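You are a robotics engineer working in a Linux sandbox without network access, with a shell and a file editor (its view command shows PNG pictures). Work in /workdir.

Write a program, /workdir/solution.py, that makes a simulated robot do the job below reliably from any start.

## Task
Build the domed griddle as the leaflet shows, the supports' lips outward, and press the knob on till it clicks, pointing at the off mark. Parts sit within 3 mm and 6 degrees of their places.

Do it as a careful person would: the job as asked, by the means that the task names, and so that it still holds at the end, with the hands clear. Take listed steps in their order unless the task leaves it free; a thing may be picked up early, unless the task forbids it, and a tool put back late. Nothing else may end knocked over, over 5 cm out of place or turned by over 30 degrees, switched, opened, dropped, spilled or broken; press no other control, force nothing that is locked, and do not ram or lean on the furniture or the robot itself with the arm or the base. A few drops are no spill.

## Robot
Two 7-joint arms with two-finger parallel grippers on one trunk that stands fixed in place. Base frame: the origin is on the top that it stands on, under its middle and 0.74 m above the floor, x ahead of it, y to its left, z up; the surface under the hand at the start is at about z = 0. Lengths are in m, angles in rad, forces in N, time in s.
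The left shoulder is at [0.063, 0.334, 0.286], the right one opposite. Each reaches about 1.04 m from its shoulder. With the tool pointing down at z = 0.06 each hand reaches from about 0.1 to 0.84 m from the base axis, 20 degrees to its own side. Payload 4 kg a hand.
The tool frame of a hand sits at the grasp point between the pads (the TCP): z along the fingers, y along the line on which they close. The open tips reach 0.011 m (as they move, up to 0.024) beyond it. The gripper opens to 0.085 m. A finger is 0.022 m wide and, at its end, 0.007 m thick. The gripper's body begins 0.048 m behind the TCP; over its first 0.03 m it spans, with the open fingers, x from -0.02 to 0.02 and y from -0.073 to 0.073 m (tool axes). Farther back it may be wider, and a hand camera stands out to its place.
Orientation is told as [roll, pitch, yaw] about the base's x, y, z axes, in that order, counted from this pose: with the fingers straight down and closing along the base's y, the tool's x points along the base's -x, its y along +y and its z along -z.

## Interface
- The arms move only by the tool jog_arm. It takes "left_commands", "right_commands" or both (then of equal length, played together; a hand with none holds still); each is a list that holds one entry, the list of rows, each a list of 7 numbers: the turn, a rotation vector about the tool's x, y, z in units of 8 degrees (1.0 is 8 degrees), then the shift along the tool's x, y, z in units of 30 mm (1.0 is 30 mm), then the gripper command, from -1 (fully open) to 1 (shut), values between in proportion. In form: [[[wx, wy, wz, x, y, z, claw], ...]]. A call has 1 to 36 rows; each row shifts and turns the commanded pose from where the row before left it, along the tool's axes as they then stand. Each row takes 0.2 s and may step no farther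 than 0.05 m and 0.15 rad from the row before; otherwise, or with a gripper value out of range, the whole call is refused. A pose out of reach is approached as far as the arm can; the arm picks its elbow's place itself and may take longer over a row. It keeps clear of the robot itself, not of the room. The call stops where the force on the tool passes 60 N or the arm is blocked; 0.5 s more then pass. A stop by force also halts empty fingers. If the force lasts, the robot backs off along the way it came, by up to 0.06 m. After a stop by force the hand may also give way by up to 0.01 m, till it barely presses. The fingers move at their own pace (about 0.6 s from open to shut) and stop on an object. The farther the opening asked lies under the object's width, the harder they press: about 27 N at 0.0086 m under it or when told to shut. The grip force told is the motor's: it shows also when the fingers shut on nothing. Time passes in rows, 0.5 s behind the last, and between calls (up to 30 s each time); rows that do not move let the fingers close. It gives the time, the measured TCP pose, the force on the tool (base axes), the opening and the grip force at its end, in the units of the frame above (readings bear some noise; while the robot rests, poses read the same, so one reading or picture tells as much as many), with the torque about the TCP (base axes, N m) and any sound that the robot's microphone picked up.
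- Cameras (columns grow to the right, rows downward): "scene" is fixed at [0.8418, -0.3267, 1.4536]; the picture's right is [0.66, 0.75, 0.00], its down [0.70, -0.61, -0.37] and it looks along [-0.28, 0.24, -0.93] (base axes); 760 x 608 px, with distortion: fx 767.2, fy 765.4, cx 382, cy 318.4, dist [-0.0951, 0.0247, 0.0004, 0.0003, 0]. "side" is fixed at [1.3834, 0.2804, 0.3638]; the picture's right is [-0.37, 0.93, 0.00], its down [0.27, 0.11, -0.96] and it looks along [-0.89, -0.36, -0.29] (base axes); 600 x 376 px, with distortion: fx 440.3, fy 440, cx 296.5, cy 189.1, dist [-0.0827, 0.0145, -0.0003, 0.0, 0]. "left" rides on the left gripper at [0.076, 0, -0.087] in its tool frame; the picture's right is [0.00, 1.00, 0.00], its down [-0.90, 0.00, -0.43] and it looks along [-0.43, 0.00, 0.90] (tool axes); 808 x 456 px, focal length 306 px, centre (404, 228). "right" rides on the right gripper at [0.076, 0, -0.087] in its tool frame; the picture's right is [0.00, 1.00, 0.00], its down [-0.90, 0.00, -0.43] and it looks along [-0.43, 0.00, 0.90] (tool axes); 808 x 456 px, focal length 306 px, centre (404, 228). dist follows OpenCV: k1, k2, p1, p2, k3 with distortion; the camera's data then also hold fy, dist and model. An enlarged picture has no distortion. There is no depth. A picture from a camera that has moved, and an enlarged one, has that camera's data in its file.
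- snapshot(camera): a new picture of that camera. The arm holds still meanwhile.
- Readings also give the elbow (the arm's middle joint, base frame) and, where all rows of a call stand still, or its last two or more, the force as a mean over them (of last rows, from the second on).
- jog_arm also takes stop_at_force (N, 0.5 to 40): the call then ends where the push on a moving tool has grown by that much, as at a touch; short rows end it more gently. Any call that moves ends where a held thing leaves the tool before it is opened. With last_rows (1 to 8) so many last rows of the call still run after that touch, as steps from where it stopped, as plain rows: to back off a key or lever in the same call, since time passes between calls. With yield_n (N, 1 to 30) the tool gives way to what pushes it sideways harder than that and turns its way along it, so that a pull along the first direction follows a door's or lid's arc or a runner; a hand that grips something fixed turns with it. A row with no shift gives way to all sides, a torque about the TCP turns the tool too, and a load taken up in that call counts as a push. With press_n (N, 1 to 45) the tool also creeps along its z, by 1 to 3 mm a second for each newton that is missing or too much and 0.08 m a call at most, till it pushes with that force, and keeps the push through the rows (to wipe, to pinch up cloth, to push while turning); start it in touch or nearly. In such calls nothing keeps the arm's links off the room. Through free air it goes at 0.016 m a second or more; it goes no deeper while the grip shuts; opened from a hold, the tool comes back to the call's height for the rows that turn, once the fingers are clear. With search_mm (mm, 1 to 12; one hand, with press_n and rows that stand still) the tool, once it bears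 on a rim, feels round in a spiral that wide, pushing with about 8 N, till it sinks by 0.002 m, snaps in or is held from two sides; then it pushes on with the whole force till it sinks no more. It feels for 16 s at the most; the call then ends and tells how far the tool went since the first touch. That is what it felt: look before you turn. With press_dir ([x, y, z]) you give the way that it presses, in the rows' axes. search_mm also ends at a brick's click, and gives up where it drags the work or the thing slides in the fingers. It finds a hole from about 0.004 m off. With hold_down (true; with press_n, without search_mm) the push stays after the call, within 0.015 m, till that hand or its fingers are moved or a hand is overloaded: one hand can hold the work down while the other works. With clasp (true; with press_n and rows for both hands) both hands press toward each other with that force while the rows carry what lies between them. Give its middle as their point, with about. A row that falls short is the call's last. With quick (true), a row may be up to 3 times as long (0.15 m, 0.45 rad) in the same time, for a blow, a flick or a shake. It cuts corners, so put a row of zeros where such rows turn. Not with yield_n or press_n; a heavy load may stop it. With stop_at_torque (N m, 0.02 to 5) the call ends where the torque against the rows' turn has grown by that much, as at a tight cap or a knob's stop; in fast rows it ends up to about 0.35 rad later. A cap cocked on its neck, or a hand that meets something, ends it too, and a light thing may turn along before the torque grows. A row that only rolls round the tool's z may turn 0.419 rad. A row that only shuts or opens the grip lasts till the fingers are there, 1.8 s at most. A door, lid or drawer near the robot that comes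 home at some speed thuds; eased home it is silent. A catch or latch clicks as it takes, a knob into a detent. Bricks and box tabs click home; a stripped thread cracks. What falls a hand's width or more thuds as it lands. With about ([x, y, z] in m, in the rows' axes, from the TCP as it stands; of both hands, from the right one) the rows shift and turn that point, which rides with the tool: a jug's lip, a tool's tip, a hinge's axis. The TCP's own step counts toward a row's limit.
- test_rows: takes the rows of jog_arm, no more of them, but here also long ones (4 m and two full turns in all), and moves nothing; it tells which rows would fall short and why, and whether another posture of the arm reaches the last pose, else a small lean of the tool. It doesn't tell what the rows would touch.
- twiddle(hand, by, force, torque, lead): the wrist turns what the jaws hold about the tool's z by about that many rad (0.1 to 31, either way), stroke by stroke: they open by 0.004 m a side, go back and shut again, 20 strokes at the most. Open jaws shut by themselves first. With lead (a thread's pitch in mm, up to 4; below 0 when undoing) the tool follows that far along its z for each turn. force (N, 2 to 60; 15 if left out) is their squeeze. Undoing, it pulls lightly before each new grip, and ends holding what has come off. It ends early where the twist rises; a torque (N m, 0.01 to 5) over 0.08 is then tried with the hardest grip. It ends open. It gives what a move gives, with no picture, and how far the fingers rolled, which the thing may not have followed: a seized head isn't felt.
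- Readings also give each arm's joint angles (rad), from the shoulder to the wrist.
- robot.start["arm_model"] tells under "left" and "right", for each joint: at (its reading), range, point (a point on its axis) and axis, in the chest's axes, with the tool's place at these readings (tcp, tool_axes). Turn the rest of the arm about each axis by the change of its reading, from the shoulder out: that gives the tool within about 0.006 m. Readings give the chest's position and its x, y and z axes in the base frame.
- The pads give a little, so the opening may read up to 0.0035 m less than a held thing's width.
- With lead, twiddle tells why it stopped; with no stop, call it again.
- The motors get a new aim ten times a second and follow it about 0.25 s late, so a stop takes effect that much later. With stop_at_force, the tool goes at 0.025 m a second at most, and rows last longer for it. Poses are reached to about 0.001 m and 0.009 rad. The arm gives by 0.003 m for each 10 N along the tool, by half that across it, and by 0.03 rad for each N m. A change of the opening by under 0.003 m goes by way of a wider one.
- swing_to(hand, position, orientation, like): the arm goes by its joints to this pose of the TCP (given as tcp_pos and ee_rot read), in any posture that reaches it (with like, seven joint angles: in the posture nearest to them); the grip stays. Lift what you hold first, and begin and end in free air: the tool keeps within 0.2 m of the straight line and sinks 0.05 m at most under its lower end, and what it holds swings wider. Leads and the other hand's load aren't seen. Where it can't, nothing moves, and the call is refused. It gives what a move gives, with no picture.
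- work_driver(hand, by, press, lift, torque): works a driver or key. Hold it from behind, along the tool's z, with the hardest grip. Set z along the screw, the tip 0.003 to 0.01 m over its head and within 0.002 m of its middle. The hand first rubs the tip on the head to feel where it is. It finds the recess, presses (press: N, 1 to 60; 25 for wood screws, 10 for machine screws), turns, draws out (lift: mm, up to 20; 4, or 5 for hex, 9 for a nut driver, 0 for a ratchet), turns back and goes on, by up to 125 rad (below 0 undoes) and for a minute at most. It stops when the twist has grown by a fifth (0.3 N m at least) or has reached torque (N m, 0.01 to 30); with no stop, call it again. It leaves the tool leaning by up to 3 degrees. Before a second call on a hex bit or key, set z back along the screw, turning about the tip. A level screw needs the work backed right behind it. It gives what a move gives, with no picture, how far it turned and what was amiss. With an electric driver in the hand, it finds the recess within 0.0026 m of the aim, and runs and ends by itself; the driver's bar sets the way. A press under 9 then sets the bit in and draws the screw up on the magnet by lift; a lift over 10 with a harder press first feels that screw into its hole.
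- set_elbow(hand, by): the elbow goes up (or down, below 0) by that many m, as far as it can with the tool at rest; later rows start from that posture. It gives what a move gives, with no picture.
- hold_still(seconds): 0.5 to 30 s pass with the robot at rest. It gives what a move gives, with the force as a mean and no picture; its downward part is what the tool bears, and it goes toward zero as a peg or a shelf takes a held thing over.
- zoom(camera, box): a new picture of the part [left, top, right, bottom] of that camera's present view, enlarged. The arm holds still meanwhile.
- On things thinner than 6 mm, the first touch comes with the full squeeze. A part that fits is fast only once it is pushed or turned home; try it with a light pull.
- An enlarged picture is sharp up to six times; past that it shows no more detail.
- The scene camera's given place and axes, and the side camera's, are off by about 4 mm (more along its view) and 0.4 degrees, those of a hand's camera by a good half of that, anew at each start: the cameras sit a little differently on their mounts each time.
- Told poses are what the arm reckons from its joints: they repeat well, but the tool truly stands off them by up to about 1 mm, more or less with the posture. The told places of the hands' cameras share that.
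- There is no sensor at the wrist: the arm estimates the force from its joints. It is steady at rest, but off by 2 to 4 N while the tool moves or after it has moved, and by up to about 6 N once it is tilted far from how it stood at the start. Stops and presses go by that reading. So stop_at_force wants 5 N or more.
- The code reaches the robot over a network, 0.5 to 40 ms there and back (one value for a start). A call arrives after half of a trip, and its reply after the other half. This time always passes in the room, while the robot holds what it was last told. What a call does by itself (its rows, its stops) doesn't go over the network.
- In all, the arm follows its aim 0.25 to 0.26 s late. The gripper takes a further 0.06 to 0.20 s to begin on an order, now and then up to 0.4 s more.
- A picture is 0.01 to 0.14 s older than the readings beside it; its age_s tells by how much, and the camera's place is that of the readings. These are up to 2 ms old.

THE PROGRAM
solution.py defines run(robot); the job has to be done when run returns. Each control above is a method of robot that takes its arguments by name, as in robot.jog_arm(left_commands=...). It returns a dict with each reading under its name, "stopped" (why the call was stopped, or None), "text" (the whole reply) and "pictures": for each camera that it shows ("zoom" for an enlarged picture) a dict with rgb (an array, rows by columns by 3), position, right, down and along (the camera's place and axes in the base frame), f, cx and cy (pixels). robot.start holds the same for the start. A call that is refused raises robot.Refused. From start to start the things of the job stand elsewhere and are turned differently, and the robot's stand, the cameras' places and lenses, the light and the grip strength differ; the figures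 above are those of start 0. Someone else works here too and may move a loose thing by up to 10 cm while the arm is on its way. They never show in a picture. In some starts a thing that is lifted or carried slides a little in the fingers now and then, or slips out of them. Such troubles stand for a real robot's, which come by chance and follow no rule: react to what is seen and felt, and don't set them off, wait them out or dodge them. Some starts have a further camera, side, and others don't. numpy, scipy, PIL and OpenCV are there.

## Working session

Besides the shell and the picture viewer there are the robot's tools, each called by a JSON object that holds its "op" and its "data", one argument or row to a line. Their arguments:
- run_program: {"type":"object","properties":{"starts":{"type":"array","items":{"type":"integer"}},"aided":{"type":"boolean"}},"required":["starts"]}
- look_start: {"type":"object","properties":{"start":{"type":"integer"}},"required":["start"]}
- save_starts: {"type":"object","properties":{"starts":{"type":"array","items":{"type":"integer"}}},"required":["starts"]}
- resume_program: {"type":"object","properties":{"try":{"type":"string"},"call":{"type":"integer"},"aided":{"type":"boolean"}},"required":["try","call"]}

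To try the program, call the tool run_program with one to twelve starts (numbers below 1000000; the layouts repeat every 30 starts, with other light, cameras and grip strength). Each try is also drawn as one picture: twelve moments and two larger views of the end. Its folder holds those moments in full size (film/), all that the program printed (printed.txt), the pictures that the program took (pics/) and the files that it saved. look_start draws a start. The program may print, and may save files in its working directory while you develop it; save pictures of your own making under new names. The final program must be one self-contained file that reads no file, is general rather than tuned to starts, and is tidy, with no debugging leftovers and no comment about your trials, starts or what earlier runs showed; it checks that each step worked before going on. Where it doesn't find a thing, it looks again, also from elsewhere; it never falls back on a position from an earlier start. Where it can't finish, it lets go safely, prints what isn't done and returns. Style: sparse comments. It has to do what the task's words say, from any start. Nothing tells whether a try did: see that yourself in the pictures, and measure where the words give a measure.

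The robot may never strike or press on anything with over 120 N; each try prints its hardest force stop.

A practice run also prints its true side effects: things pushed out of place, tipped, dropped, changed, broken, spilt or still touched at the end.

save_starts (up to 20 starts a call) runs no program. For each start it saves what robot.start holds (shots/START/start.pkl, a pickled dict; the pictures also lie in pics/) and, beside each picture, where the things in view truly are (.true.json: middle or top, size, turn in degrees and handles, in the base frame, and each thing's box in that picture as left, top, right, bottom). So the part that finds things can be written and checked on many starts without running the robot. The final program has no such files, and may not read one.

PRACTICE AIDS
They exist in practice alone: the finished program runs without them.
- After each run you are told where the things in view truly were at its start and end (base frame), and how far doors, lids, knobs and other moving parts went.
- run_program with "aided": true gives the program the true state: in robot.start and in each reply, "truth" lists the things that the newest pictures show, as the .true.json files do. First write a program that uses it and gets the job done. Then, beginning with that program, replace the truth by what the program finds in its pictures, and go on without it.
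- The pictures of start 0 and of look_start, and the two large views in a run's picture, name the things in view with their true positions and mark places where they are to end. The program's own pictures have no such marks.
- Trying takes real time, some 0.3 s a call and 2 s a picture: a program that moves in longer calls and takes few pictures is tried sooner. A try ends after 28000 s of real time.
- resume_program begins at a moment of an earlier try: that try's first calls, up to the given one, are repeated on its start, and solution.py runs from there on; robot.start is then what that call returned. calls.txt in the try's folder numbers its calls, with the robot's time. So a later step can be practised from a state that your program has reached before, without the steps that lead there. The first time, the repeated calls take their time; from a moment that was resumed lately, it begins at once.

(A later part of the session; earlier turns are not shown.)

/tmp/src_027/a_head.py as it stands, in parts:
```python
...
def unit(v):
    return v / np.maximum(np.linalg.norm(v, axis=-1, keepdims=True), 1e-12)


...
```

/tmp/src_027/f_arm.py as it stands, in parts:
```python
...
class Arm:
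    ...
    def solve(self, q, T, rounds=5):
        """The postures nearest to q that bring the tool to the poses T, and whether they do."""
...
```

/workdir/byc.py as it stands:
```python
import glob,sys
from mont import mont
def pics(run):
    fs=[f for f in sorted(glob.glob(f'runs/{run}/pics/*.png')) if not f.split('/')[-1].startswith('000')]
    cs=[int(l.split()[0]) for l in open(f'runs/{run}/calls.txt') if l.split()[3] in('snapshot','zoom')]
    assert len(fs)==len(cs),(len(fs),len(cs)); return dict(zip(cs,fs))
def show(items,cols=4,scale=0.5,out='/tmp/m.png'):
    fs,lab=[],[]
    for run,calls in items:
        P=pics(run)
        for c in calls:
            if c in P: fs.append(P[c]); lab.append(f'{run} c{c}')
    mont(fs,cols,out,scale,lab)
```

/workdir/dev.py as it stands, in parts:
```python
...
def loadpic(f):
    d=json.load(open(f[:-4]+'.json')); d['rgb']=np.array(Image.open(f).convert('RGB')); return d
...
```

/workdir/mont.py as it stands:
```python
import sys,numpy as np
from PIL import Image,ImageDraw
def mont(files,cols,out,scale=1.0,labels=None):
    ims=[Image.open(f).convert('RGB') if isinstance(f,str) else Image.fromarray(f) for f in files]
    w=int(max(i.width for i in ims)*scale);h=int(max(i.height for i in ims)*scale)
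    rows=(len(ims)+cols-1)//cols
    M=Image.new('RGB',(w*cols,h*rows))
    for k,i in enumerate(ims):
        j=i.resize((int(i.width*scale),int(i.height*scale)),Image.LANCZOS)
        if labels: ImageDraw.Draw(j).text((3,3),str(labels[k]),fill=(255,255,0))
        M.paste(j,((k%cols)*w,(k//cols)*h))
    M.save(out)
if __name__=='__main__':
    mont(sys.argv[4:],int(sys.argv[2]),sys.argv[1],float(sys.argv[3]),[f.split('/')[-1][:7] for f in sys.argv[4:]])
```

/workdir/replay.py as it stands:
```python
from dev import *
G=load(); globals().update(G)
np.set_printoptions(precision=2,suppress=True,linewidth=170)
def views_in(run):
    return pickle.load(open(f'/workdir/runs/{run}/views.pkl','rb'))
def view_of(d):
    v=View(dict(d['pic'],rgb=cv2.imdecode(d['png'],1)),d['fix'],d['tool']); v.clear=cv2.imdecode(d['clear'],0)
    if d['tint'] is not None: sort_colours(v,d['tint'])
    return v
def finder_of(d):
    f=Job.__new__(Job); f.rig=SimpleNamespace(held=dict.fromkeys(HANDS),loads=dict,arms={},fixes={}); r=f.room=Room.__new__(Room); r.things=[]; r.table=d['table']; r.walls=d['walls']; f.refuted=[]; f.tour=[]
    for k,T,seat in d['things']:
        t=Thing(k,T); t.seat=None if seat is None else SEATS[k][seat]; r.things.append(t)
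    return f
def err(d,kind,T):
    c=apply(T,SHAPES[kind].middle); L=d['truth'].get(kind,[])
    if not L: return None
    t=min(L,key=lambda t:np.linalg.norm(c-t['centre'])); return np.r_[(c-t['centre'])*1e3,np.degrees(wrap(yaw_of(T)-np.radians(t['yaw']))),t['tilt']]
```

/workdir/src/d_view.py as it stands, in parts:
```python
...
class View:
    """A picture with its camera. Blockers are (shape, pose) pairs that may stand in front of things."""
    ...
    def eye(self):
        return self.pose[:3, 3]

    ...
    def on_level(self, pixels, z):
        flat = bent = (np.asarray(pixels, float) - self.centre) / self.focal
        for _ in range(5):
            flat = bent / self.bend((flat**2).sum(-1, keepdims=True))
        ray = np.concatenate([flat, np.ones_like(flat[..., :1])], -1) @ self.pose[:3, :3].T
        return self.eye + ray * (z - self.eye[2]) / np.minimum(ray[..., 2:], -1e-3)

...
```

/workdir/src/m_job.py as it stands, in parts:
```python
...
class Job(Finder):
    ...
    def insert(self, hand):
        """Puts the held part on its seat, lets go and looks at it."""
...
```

View /tmp/m.png

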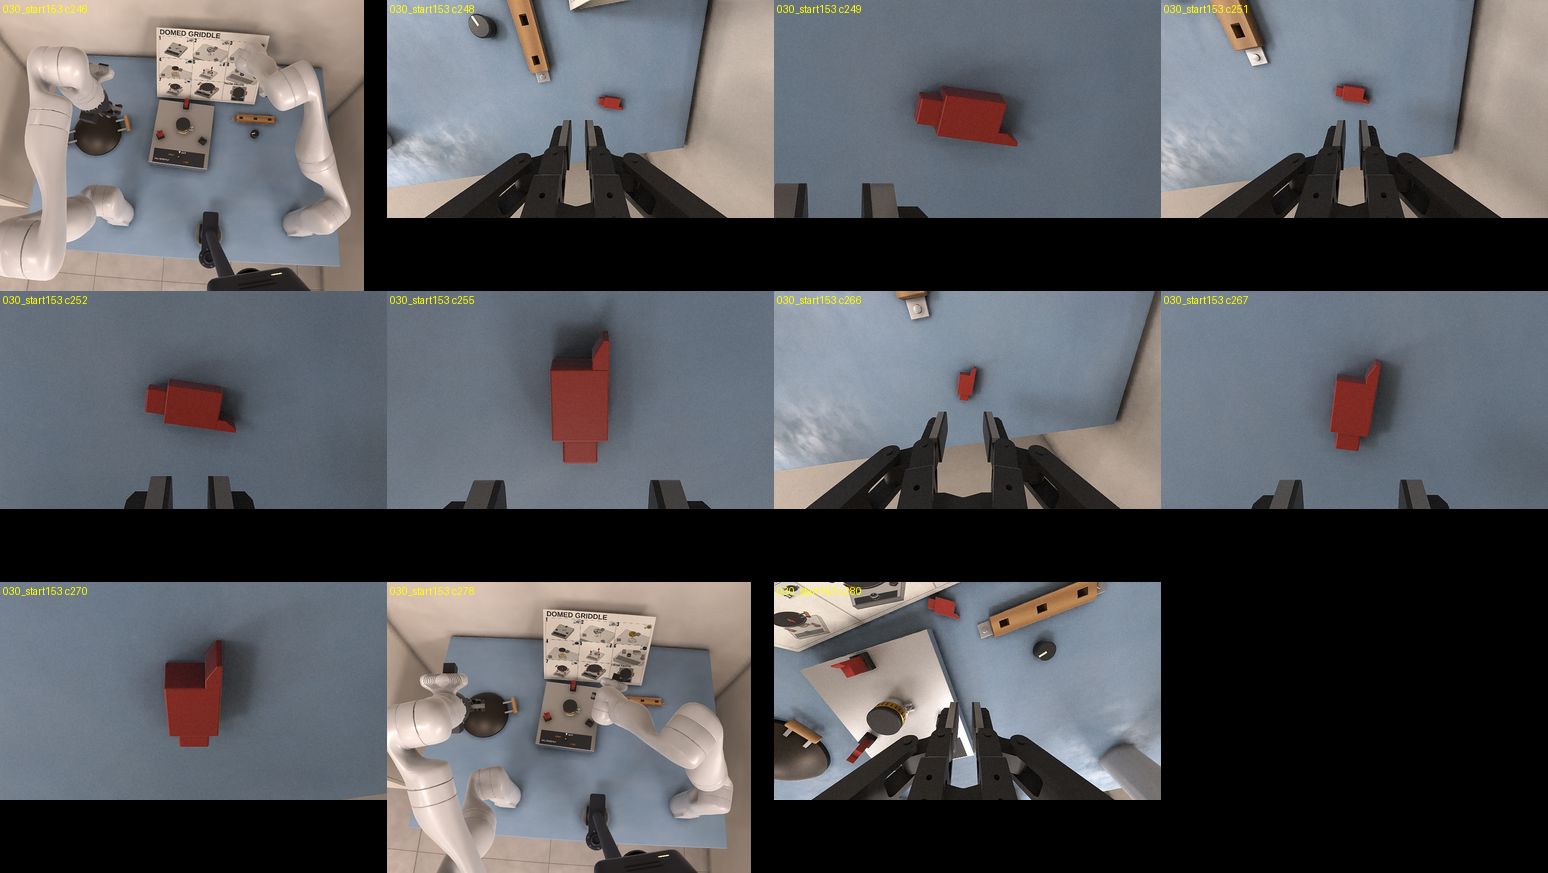

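{"op": "run_program", "data": {
  "starts": [137,138,139,140,141,142,143,144,145,146,147,148]
}}

```text
start 137: the program ran to its end; ended at 363 s after 225 calls; force stops 0; side effects: none; picture: runs/031_start137/film.png
truly, at the start (base frame, m): griddle base middle [0.438, 0.095, 0.034], turned 15.0 degrees; burner body middle [0.206, 0.084, 0.016], turned 16.0 degrees; flame ring middle [0.118, 0.025, 0.011], turned 81.0 degrees; burner cap middle [0.078, -0.147, 0.009], turned 37.0 degrees; dome support middle [0.261, -0.112, 0.026], turned -45.0 degrees; dome support middle [0.22, -0.185, 0.031], turned 0.0 degrees; dome support middle [0.228, -0.233, 0.026], turned 72.0 degrees; griddle dome middle [0.887, -0.102, 0.028], turned -75.0 degrees; control knob middle [0.197, -0.006, 0.011], turned -103.0 degrees; leaflet middle [0.494, -0.361, 0.133], turned 178.0 degrees
truly, at the end (base frame, m): griddle base middle [0.438, 0.095, 0.034], turned 15.0 degrees; burner body middle [0.438, 0.118, 0.04], turned 15.0 degrees; flame ring middle [0.432, 0.117, 0.059], turned 52.0 degrees; burner cap middle [0.431, 0.117, 0.072], turned 112.0 degrees; dome support middle [0.363, 0.048, 0.067], turned -135.0 degrees; dome support middle [0.526, 0.091, 0.067], turned -15.0 degrees; dome support middle [0.406, 0.211, 0.067], turned 105.0 degrees; griddle dome middle [0.433, 0.118, 0.11], turned -165.0 degrees; control knob middle [0.465, -0.007, 0.052], turned 15.0 degrees
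The griddle is built.

start 138: the program ran to its end; ended at 769 s after 353 calls; force stops 0; side effects: none; picture: runs/031_start138/film.png
truly, at the start (base frame, m): griddle base middle [0.336, 0.145, 0.034], turned -133.0 degrees; burner body middle [0.153, 0.078, 0.016], turned -132.0 degrees; flame ring middle [0.238, -0.202, 0.011], turned -31.0 degrees; burner cap middle [0.077, -0.153, 0.009], turned -137.0 degrees; dome support middle [0.191, -0.005, 0.026], turned 55.0 degrees; dome support middle [0.125, -0.009, 0.026], turned -163.0 degrees; dome support middle [0.19, -0.281, 0.026], turned 82.0 degrees; griddle dome middle [0.587, 0.371, 0.028], turned 60.0 degrees; control knob middle [0.059, 0.095, 0.011], turned 157.0 degrees; leaflet middle [0.552, -0.024, 0.133], turned -137.0 degrees
truly, at the end (base frame, m): griddle base middle [0.336, 0.145, 0.034], turned -133.0 degrees; burner body middle [0.348, 0.124, 0.04], turned -133.0 degrees; flame ring middle [0.353, 0.129, 0.059], turned -27.0 degrees; burner cap middle [0.352, 0.129, 0.072], turned -134.0 degrees; dome support middle [0.374, 0.224, 0.067], turned 77.0 degrees; dome support middle [0.261, 0.1, 0.067], turned -162.0 degrees; dome support middle [0.425, 0.064, 0.067], turned -43.0 degrees; griddle dome middle [0.353, 0.129, 0.11], turned 47.0 degrees; control knob middle [0.259, 0.216, 0.052], turned -131.0 degrees; leaflet middle [0.552, -0.024, 0.133], turned -137.0 degrees
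Trouble: the body slipped out of the fingers
Trouble: the body isn't where it was
Trouble: the body doesn't sit right
Trouble: the body isn't where it was
Trouble: the body isn't where it was
Trouble: the body isn't where it was
Trouble: the body can't be put there with this grip
Trouble: the knob isn't gripped
Trouble: the knob isn't where it was
The griddle is built.

start 139: the program ran to its end; ended at 419 s after 221 calls; force stops 0; side effects: none; picture: runs/031_start139/film.png
truly, at the start (base frame, m): griddle base middle [0.41, 0.213, 0.034], turned -92.0 degrees; burner body middle [0.16, 0.092, 0.016], turned 3.0 degrees; flame ring middle [0.293, -0.176, 0.011], turned -50.0 degrees; burner cap middle [0.327, 0.0, 0.009], turned 135.0 degrees; dome support middle [0.42, -0.042, 0.026], turned 117.0 degrees; dome support middle [0.411, -0.08, 0.011], turned -164.0 degrees; dome support middle [0.374, -0.198, 0.026], turned -134.0 degrees; griddle dome middle [0.385, 0.493, 0.028], turned -159.0 degrees; control knob middle [0.375, -0.138, 0.011], turned -82.0 degrees; leaflet middle [0.664, 0.2, 0.133], turned -90.0 degrees
truly, at the end (base frame, m): griddle base middle [0.41, 0.213, 0.034], turned -92.0 degrees; burner body middle [0.433, 0.205, 0.04], turned -92.0 degrees; flame ring middle [0.433, 0.211, 0.059], turned -36.0 degrees; burner cap middle [0.432, 0.211, 0.072], turned 147.0 degrees; dome support middle [0.388, 0.297, 0.067], turned 117.0 degrees; dome support middle [0.53, 0.208, 0.067], turned -2.0 degrees; dome support middle [0.381, 0.129, 0.067], turned -122.0 degrees; griddle dome middle [0.433, 0.213, 0.11], turned -93.0 degrees; control knob middle [0.305, 0.217, 0.052], turned -92.0 degrees; leaflet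 middle [0.664, 0.2, 0.133], turned -90.0 degrees
Trouble: the body isn't gripped
Trouble: the body isn't where it was
The griddle is built.

start 140: the program ran to its end; ended at 338 s after 208 calls; force stops 0; side effects: none; picture: runs/031_start140/film.png
truly, at the start (base frame, m): griddle base middle [0.323, 0.147, 0.034], turned -144.0 degrees; burner body middle [0.025, 0.114, 0.016], turned -156.0 degrees; flame ring middle [0.084, -0.118, 0.011], turned -10.0 degrees; burner cap middle [0.264, -0.256, 0.009], turned 131.0 degrees; dome support middle [0.325, -0.088, 0.026], turned 112.0 degrees; dome support middle [0.278, -0.128, 0.026], turned 141.0 degrees; dome support middle [0.196, -0.207, 0.026], turned -15.0 degrees; griddle dome middle [0.414, 0.43, 0.028], turned 131.0 degrees; control knob middle [0.106, 0.051, 0.011], turned 167.0 degrees; leaflet middle [0.537, -0.062, 0.133], turned -135.0 degrees
truly, at the end (base frame, m): griddle base middle [0.323, 0.147, 0.034], turned -144.0 degrees; burner body middle [0.331, 0.125, 0.04], turned -144.0 degrees; flame ring middle [0.336, 0.129, 0.059], turned 28.0 degrees; burner cap middle [0.337, 0.128, 0.072], turned 108.0 degrees; dome support middle [0.376, 0.218, 0.067], turned 66.0 degrees; dome support middle [0.24, 0.119, 0.067], turned -174.0 degrees; dome support middle [0.394, 0.05, 0.067], turned -54.0 degrees; griddle dome middle [0.336, 0.128, 0.11], turned -144.0 degrees; control knob middle [0.261, 0.232, 0.052], turned -144.0 degrees; leaflet middle [0.537, -0.062, 0.133], turned -135.0 degrees
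The griddle is built.

start 141: the simulator could not run this start; take another

start 142: the program ran to its end; ended at 946 s after 460 calls; force stops 0; side effects: none; picture: runs/031_start142/film.png
truly, at the start (base frame, m): griddle base middle [0.353, 0.18, 0.034], turned -78.0 degrees; burner body middle [0.184, -0.049, 0.016], turned -37.0 degrees; flame ring middle [0.251, -0.176, 0.011], turned -158.0 degrees; burner cap middle [0.348, -0.14, 0.009], turned -59.0 degrees; dome support middle [0.457, -0.042, 0.026], turned 58.0 degrees; dome support middle [0.57, -0.076, 0.026], turned 1.0 degrees; dome support middle [0.524, -0.192, 0.026], turned 30.0 degrees; griddle dome middle [0.3, 0.561, 0.028], turned 34.0 degrees; control knob middle [0.407, -0.026, 0.011], turned 152.0 degrees; leaflet middle [0.659, 0.208, 0.133], turned -93.0 degrees
truly, at the end (base frame, m): griddle base middle [0.353, 0.18, 0.034], turned -78.0 degrees; burner body middle [0.376, 0.178, 0.04], turned -77.0 degrees; flame ring middle [0.374, 0.185, 0.059], turned -132.0 degrees; burner cap middle [0.373, 0.185, 0.072], turned -63.0 degrees; dome support middle [0.345, 0.092, 0.067], turned -108.0 degrees; dome support middle [0.288, -0.096, 0.007], turned -131.0 degrees; dome support middle [0.47, 0.205, 0.067], turned 12.0 degrees; griddle dome middle [0.3, 0.561, 0.028], turned 34.0 degrees; control knob middle [0.407, -0.026, 0.011], turned 152.0 degrees; leaflet middle [0.659, 0.208, 0.133], turned -93.0 degrees
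Trouble: the support doesn't show in the fingers
Trouble: the support isn't where it was
Trouble: the support isn't where it was
Trouble: the support isn't where it was
Trouble: the support isn't where it was
Trouble: the support isn't where it was
Trouble: the support isn't where it was
Trouble: the support isn't where it was
Trouble: the support isn't where it was
Trouble: the support isn't where it was
Trouble: no grip suits the support
Trouble: the support isn't where it was
Trouble: no grip suits the support
Trouble: no grip suits the support
Trouble: the support isn't where it was
Trouble: the support isn't where it was
Trouble: the support isn't where it was
Trouble: no grip suits the support
Trouble: the support isn't where it was
Trouble: the support isn't where it was
Trouble: the support isn't where it was
Trouble: no grip suits the support
Trouble: the support isn't where it was
Trouble: the support isn't where it was
Trouble: the support isn't where it was
Trouble: the support isn't where it was
Trouble: the support isn't where it was
Trouble: no grip suits the support
Trouble: no grip suits the support
Trouble: the support isn't where it was
Not done: support, knob, dome

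start 143: the program ran to its end; ended at 379 s after 205 calls; force stops 0; side effects: none; picture: runs/031_start143/film.png
truly, at the start (base frame, m): griddle base middle [0.315, 0.127, 0.034], turned -127.0 degrees; burner body middle [0.022, 0.119, 0.016], turned -146.0 degrees; flame ring middle [0.071, -0.221, 0.011], turned -132.0 degrees; burner cap middle [0.047, -0.096, 0.009], turned -47.0 degrees; dome support middle [0.305, -0.188, 0.026], turned -163.0 degrees; dome support middle [0.119, -0.151, 0.026], turned 109.0 degrees; dome support middle [0.168, -0.117, 0.026], turned 175.0 degrees; griddle dome middle [0.526, 0.41, 0.028], turned 80.0 degrees; control knob middle [0.077, 0.046, 0.011], turned 45.0 degrees; leaflet middle [0.553, -0.039, 0.133], turned -136.0 degrees
truly, at the end (base frame, m): griddle base middle [0.315, 0.127, 0.034], turned -127.0 degrees; burner body middle [0.328, 0.107, 0.04], turned -127.0 degrees; flame ring middle [0.332, 0.114, 0.059], turned 162.0 degrees; burner cap middle [0.333, 0.114, 0.072], turned -55.0 degrees; dome support middle [0.411, 0.055, 0.067], turned -37.0 degrees; dome support middle [0.345, 0.21, 0.067], turned 83.0 degrees; dome support middle [0.244, 0.075, 0.067], turned -157.0 degrees; griddle dome middle [0.333, 0.114, 0.11], turned 53.0 degrees; control knob middle [0.23, 0.19, 0.052], turned -126.0 degrees; leaflet middle [0.553, -0.039, 0.133], turned -136.0 degrees
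The griddle is built.

start 144: the program ran to its end; ended at 389 s after 230 calls; force stops 0; side effects: none; picture: runs/031_start144/film.png
truly, at the start (base frame, m): griddle base middle [0.318, 0.141, 0.034], turned -133.0 degrees; burner body middle [0.073, 0.078, 0.016], turned -90.0 degrees; flame ring middle [0.055, -0.089, 0.011], turned -127.0 degrees; burner cap middle [0.207, -0.293, 0.009], turned 48.0 degrees; dome support middle [0.258, -0.074, 0.031], turned -135.0 degrees; dome support middle [0.315, -0.187, 0.026], turned 100.0 degrees; dome support middle [0.252, -0.187, 0.026], turned -95.0 degrees; griddle dome middle [0.558, 0.347, 0.028], turned -139.0 degrees; control knob middle [0.212, 0.024, 0.011], turned -127.0 degrees; leaflet middle [0.517, -0.027, 0.133], turned -135.0 degrees
truly, at the end (base frame, m): griddle base middle [0.318, 0.141, 0.034], turned -133.0 degrees; burner body middle [0.329, 0.121, 0.04], turned -133.0 degrees; flame ring middle [0.334, 0.126, 0.059], turned -76.0 degrees; burner cap middle [0.335, 0.126, 0.072], turned 50.0 degrees; dome support middle [0.405, 0.06, 0.067], turned -43.0 degrees; dome support middle [0.355, 0.22, 0.067], turned 77.0 degrees; dome support middle [0.242, 0.097, 0.067], turned -163.0 degrees; griddle dome middle [0.335, 0.126, 0.11], turned -133.0 degrees; control knob middle [0.24, 0.213, 0.052], turned -132.0 degrees; leaflet middle [0.517, -0.027, 0.133], turned -135.0 degrees
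The griddle is built.

start 145: the program ran to its end; ended at 691 s after 386 calls; force stops 0; side effects: none; picture: runs/031_start145/film.png
truly, at the start (base frame, m): griddle base middle [0.513, 0.031, 0.034], turned 92.0 degrees; burner body middle [0.245, 0.009, 0.016], turned -103.0 degrees; flame ring middle [0.066, -0.229, 0.011], turned -79.0 degrees; burner cap middle [0.372, -0.138, 0.009], turned 88.0 degrees; dome support middle [0.28, -0.185, 0.031], turned 180.0 degrees; dome support middle [0.307, -0.129, 0.026], turned 126.0 degrees; dome support middle [0.086, -0.145, 0.026], turned -107.0 degrees; griddle dome middle [0.851, 0.073, 0.028], turned -39.0 degrees; control knob middle [0.248, -0.083, 0.011], turned 177.0 degrees; leaflet middle [0.577, -0.328, 0.133], turned 177.0 degrees
truly, at the end (base frame, m): griddle base middle [0.513, 0.031, 0.034], turned 92.0 degrees; burner body middle [0.491, 0.037, 0.04], turned 92.0 degrees; flame ring middle [0.491, 0.031, 0.059], turned -57.0 degrees; burner cap middle [0.491, 0.03, 0.072], turned 58.0 degrees; dome support middle [0.394, 0.027, 0.067], turned -178.0 degrees; dome support middle [0.536, 0.116, 0.067], turned 62.0 degrees; dome support middle [0.543, -0.052, 0.067], turned -58.0 degrees; griddle dome middle [0.491, 0.03, 0.11], turned -88.0 degrees; control knob middle [0.618, 0.035, 0.052], turned 93.0 degrees; leaflet middle [0.577, -0.328, 0.133], turned 177.0 degrees
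Trouble: the ring slipped out of the fingers
Trouble: the ring slipped out of the fingers
Trouble: the knob slipped out of the fingers
Trouble: the knob doesn't sit right
Trouble: the knob doesn't sit right
Trouble: the dome may not sit right
The griddle is built.

start 146: the program ran to its end; ended at 374 s after 208 calls; force stops 0; side effects: none; picture: runs/031_start146/film.png
truly, at the start (base frame, m): griddle base middle [0.297, 0.178, 0.034], turned 89.0 degrees; burner body middle [0.224, -0.16, 0.016], turned 18.0 degrees; flame ring middle [0.507, -0.295, 0.011], turned -138.0 degrees; burner cap middle [0.331, -0.164, 0.009], turned -80.0 degrees; dome support middle [0.365, -0.098, 0.011], turned -151.0 degrees; dome support middle [0.538, -0.162, 0.026], turned -102.0 degrees; dome support middle [0.603, -0.186, 0.026], turned 61.0 degrees; griddle dome middle [0.289, 0.469, 0.028], turned 101.0 degrees; control knob middle [0.248, -0.056, 0.011], turned -55.0 degrees; leaflet middle [0.592, 0.098, 0.133], turned -95.0 degrees
truly, at the end (base frame, m): griddle base middle [0.297, 0.178, 0.034], turned 89.0 degrees; flame ring middle [0.274, 0.178, 0.059], turned -80.0 degrees; burner cap middle [0.274, 0.178, 0.072], turned -81.0 degrees; dome support middle [0.324, 0.261, 0.067], turned 59.0 degrees; dome support middle [0.322, 0.093, 0.067], turned -61.0 degrees; dome support middle [0.177, 0.179, 0.067], turned 180.0 degrees; griddle dome middle [0.274, 0.178, 0.11], turned 89.0 degrees; control knob middle [0.402, 0.176, 0.052], turned 89.0 degrees; leaflet middle [0.592, 0.098, 0.133], turned -95.0 degrees
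The griddle is built.

start 147: the program ran to its end; ended at 482 s after 285 calls; force stops 0; side effects: none; picture: runs/031_start147/film.png
truly, at the start (base frame, m): griddle base middle [0.372, 0.183, 0.034], turned -118.0 degrees; burner body middle [0.592, -0.148, 0.016], turned 20.0 degrees; flame ring middle [0.104, -0.05, 0.011], turned 143.0 degrees; burner cap middle [0.411, -0.208, 0.009], turned -5.0 degrees; dome support middle [0.538, -0.038, 0.026], turned 41.0 degrees; dome support middle [0.515, -0.079, 0.026], turned 115.0 degrees; dome support middle [0.636, -0.084, 0.026], turned 108.0 degrees; griddle dome middle [0.346, 0.571, 0.028], turned -174.0 degrees; control knob middle [0.264, -0.022, 0.011], turned -52.0 degrees; leaflet middle [0.671, 0.21, 0.133], turned -89.0 degrees
truly, at the end (base frame, m): griddle base middle [0.372, 0.183, 0.034], turned -118.0 degrees; burner body middle [0.388, 0.167, 0.04], turned -118.0 degrees; flame ring middle [0.392, 0.173, 0.059], turned 70.0 degrees; burner cap middle [0.391, 0.172, 0.072], turned -4.0 degrees; dome support middle [0.478, 0.126, 0.067], turned -27.0 degrees; dome support middle [0.388, 0.269, 0.067], turned 92.0 degrees; dome support middle [0.31, 0.121, 0.067], turned -148.0 degrees; griddle dome middle [0.393, 0.172, 0.11], turned -118.0 degrees; control knob middle [0.279, 0.232, 0.052], turned -118.0 degrees; leaflet middle [0.671, 0.21, 0.133], turned -89.0 degrees
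Trouble: the knob doesn't sit right
Trouble: the knob doesn't sit right
The griddle is built.

start 148: the program ran to its end; ended at 470 s after 262 calls; force stops 0; side effects: none; picture: runs/031_start148/film.png
truly, at the start (base frame, m): griddle base middle [0.287, 0.179, 0.034], turned 170.0 degrees; burner body middle [0.487, 0.117, 0.016], turned -114.0 degrees; flame ring middle [0.236, -0.255, 0.011], turned 56.0 degrees; burner cap middle [0.416, -0.357, 0.009], turned 93.0 degrees; dome support middle [0.485, -0.12, 0.031], turned -90.0 degrees; dome support middle [0.639, -0.124, 0.026], turned -24.0 degrees; dome support middle [0.703, -0.126, 0.026], turned -171.0 degrees; griddle dome middle [0.375, 0.497, 0.028], turned 18.0 degrees; control knob middle [0.354, -0.159, 0.011], turned 162.0 degrees; leaflet middle [0.662, 0.143, 0.133], turned -88.0 degrees
truly, at the end (base frame, m): griddle base middle [0.287, 0.179, 0.034], turned 170.0 degrees; burner body middle [0.276, 0.159, 0.04], turned 170.0 degrees; flame ring middle [0.283, 0.158, 0.059], turned 85.0 degrees; dome support middle [0.266, 0.062, 0.067], turned -100.0 degrees; dome support middle [0.375, 0.19, 0.067], turned 20.0 degrees; dome support middle [0.209, 0.219, 0.067], turned 140.0 degrees; griddle dome middle [0.283, 0.157, 0.11], turned -10.0 degrees; control knob middle [0.306, 0.283, 0.052], turned 170.0 degrees; leaflet middle [0.662, 0.143, 0.133], turned -88.0 degrees
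Trouble: the ring isn't gripped
Trouble: the ring isn't where it was
Trouble: the support slipped out of the fingers
The griddle is built.
```

```bash
cd /workdir
python3 - <<'E'
from byc import *
L=[l.split() for l in open('runs/031_start142/calls.txt')]
print(' '.join(f"{l[0]}{l[3][:2]}" for l in L[108:190]))
cs=[int(l[0]) for l in L if l[3] in('snapshot','zoom') and int(l[0])>120]
show([('031_start142',cs[:20])],cols=5,scale=0.45)
E
```

```text
109zo 110jo 111sw 112zo 113jo 114jo 115jo 116jo 117sw 118sw 119sn 120jo 121sn 122zo 123jo 124jo 125jo 126jo 127jo 128zo 129sw 130sn 131zo 132jo 133sw 134zo 135jo 136jo 137jo 138jo 139sw 140sw 141sw 142sn 143jo 144sn 145zo 146jo 147sw 148jo 149jo 150jo 151jo 152sw 153sn 154zo 155sw 156sw 157zo 158jo 159sw 160sw 161zo 162sw 163sn 164zo 165sw 166sw 167zo 168jo 169sw 170sw 171zo 172jo 173sw 174zo 175sw 176sw 177sn 178zo 179sw 180sw 181zo 182jo 183sw 184zo 185sw 186sn 187zo 188sw 189sw 190zo
```

View /tmp/m.png

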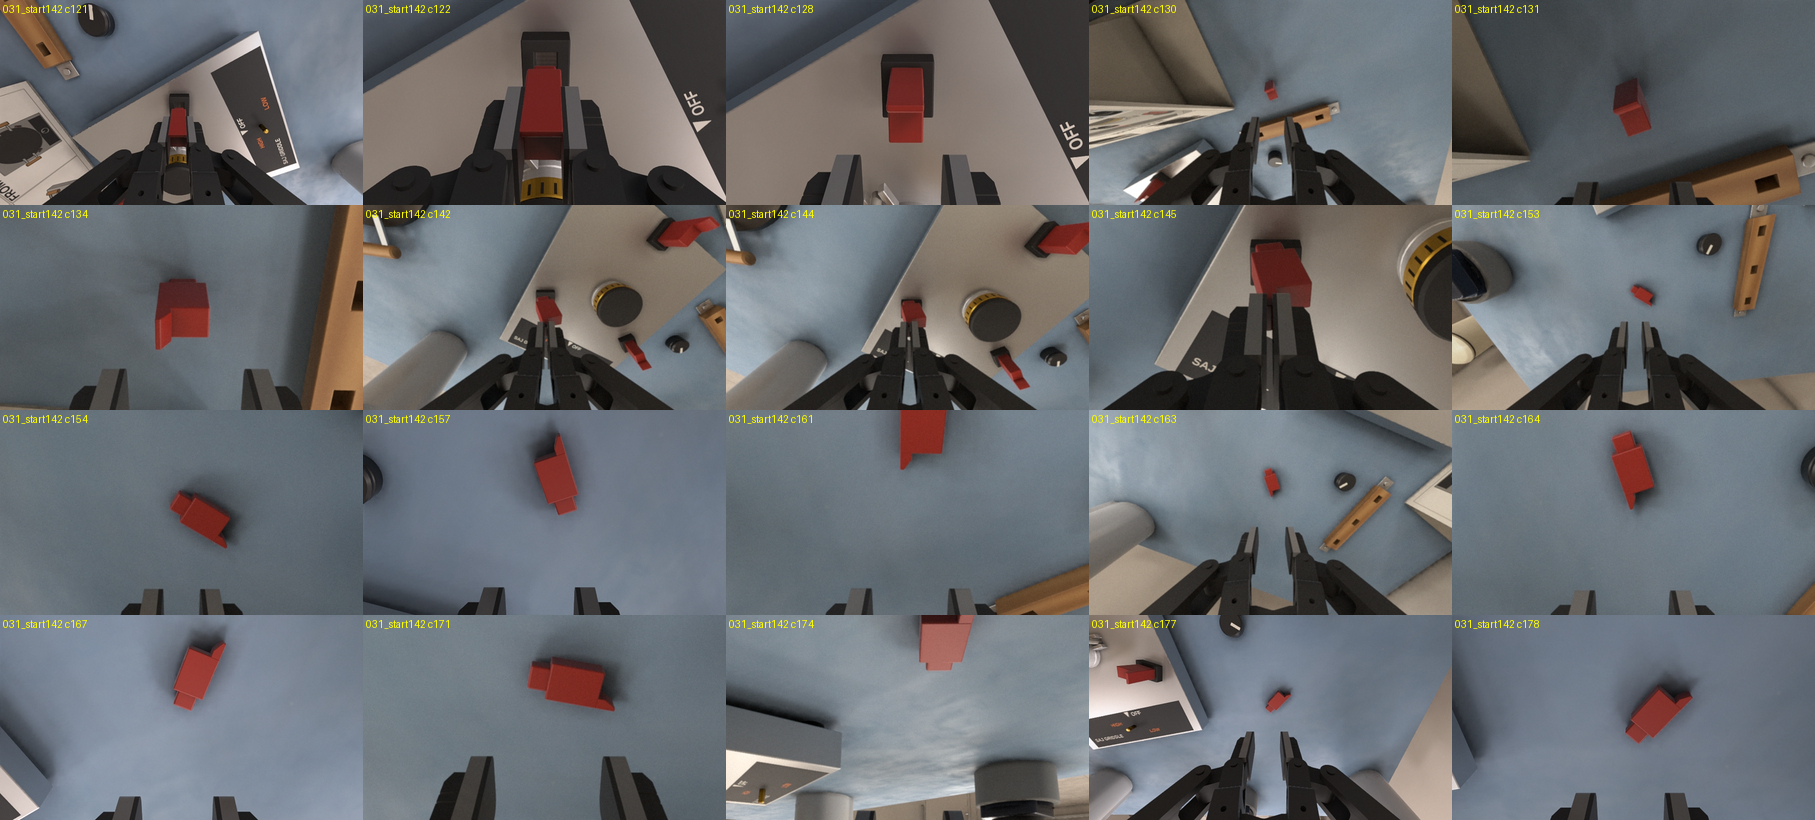

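```bash
cd /workdir && export OMP_NUM_THREADS=1 OPENBLAS_NUM_THREADS=1 && cat > /tmp/tri.py <<'E'
import sys; sys.path.insert(0,'/workdir')
from replay import *
import byc
P=byc.pics('031_start142')
def ray(c):
    v=View(loadpic(P[c])); return v.eye,unit(v.on_level(v.size/2,0)-v.eye)
for cs in ((161,164),(174,178),(184,187)):
    A=sum(np.eye(3)-np.outer(d,d) for e,d in map(ray,cs)); b=sum((np.eye(3)-np.outer(d,d))@e for e,d in map(ray,cs)); print(cs,np.linalg.solve(A,b)*1e3)
L=[l.split() for l in open('runs/031_start147/calls.txt')]
print(' '.join(f"{l[0]}{l[3][:2]}" for l in L[150:262]))
cs=[int(l[0]) for l in L if l[3]=='zoom' and 165<int(l[0])<262]
byc.show([('031_start147',cs[:20])],cols=5,scale=0.45)
E
python3 /tmp/tri.py
```

```text
(161, 164) [ 296.76 -109.15   58.92]
(174, 178) [295.64 -79.79  49.92]
(184, 187) [311.24 -91.    75.95]
151sw 152zo 153jo 154jo 155jo 156jo 157sw 158sw 159sn 160jo 161sn 162zo 163jo 164jo 165jo 166jo 167jo 168zo 169sw 170sn 171zo 172sw 173sw 174sn 175zo 176sw 177sn 178zo 179jo 180sw 181sw 182zo 183jo 184jo 185jo 186jo 187sw 188sn 189jo 190sn 191zo 192jo 193jo 194jo 195jo 196jo 197zo 198sw 199sw 200sn 201zo 202sw 203sw 204sn 205zo 206sw 207sw 208sn 209zo 210jo 211sw 212sw 213zo 214jo 215jo 216jo 217jo 218sw 219sn 220jo 221sn 222zo 223jo 224jo 225jo 226jo 227zo 228sw 229sn 230zo 231zo 232zo 233zo 234zo 235sw 236sn 237jo 238sw 239sn 240jo 241jo 242jo 243te 244jo 245te 246jo 247jo 248jo 249sw 250sn 251zo 252zo 253zo 254zo 255zo 256sw 257sw 258sn 259zo 260sw 261sn 262jo
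```

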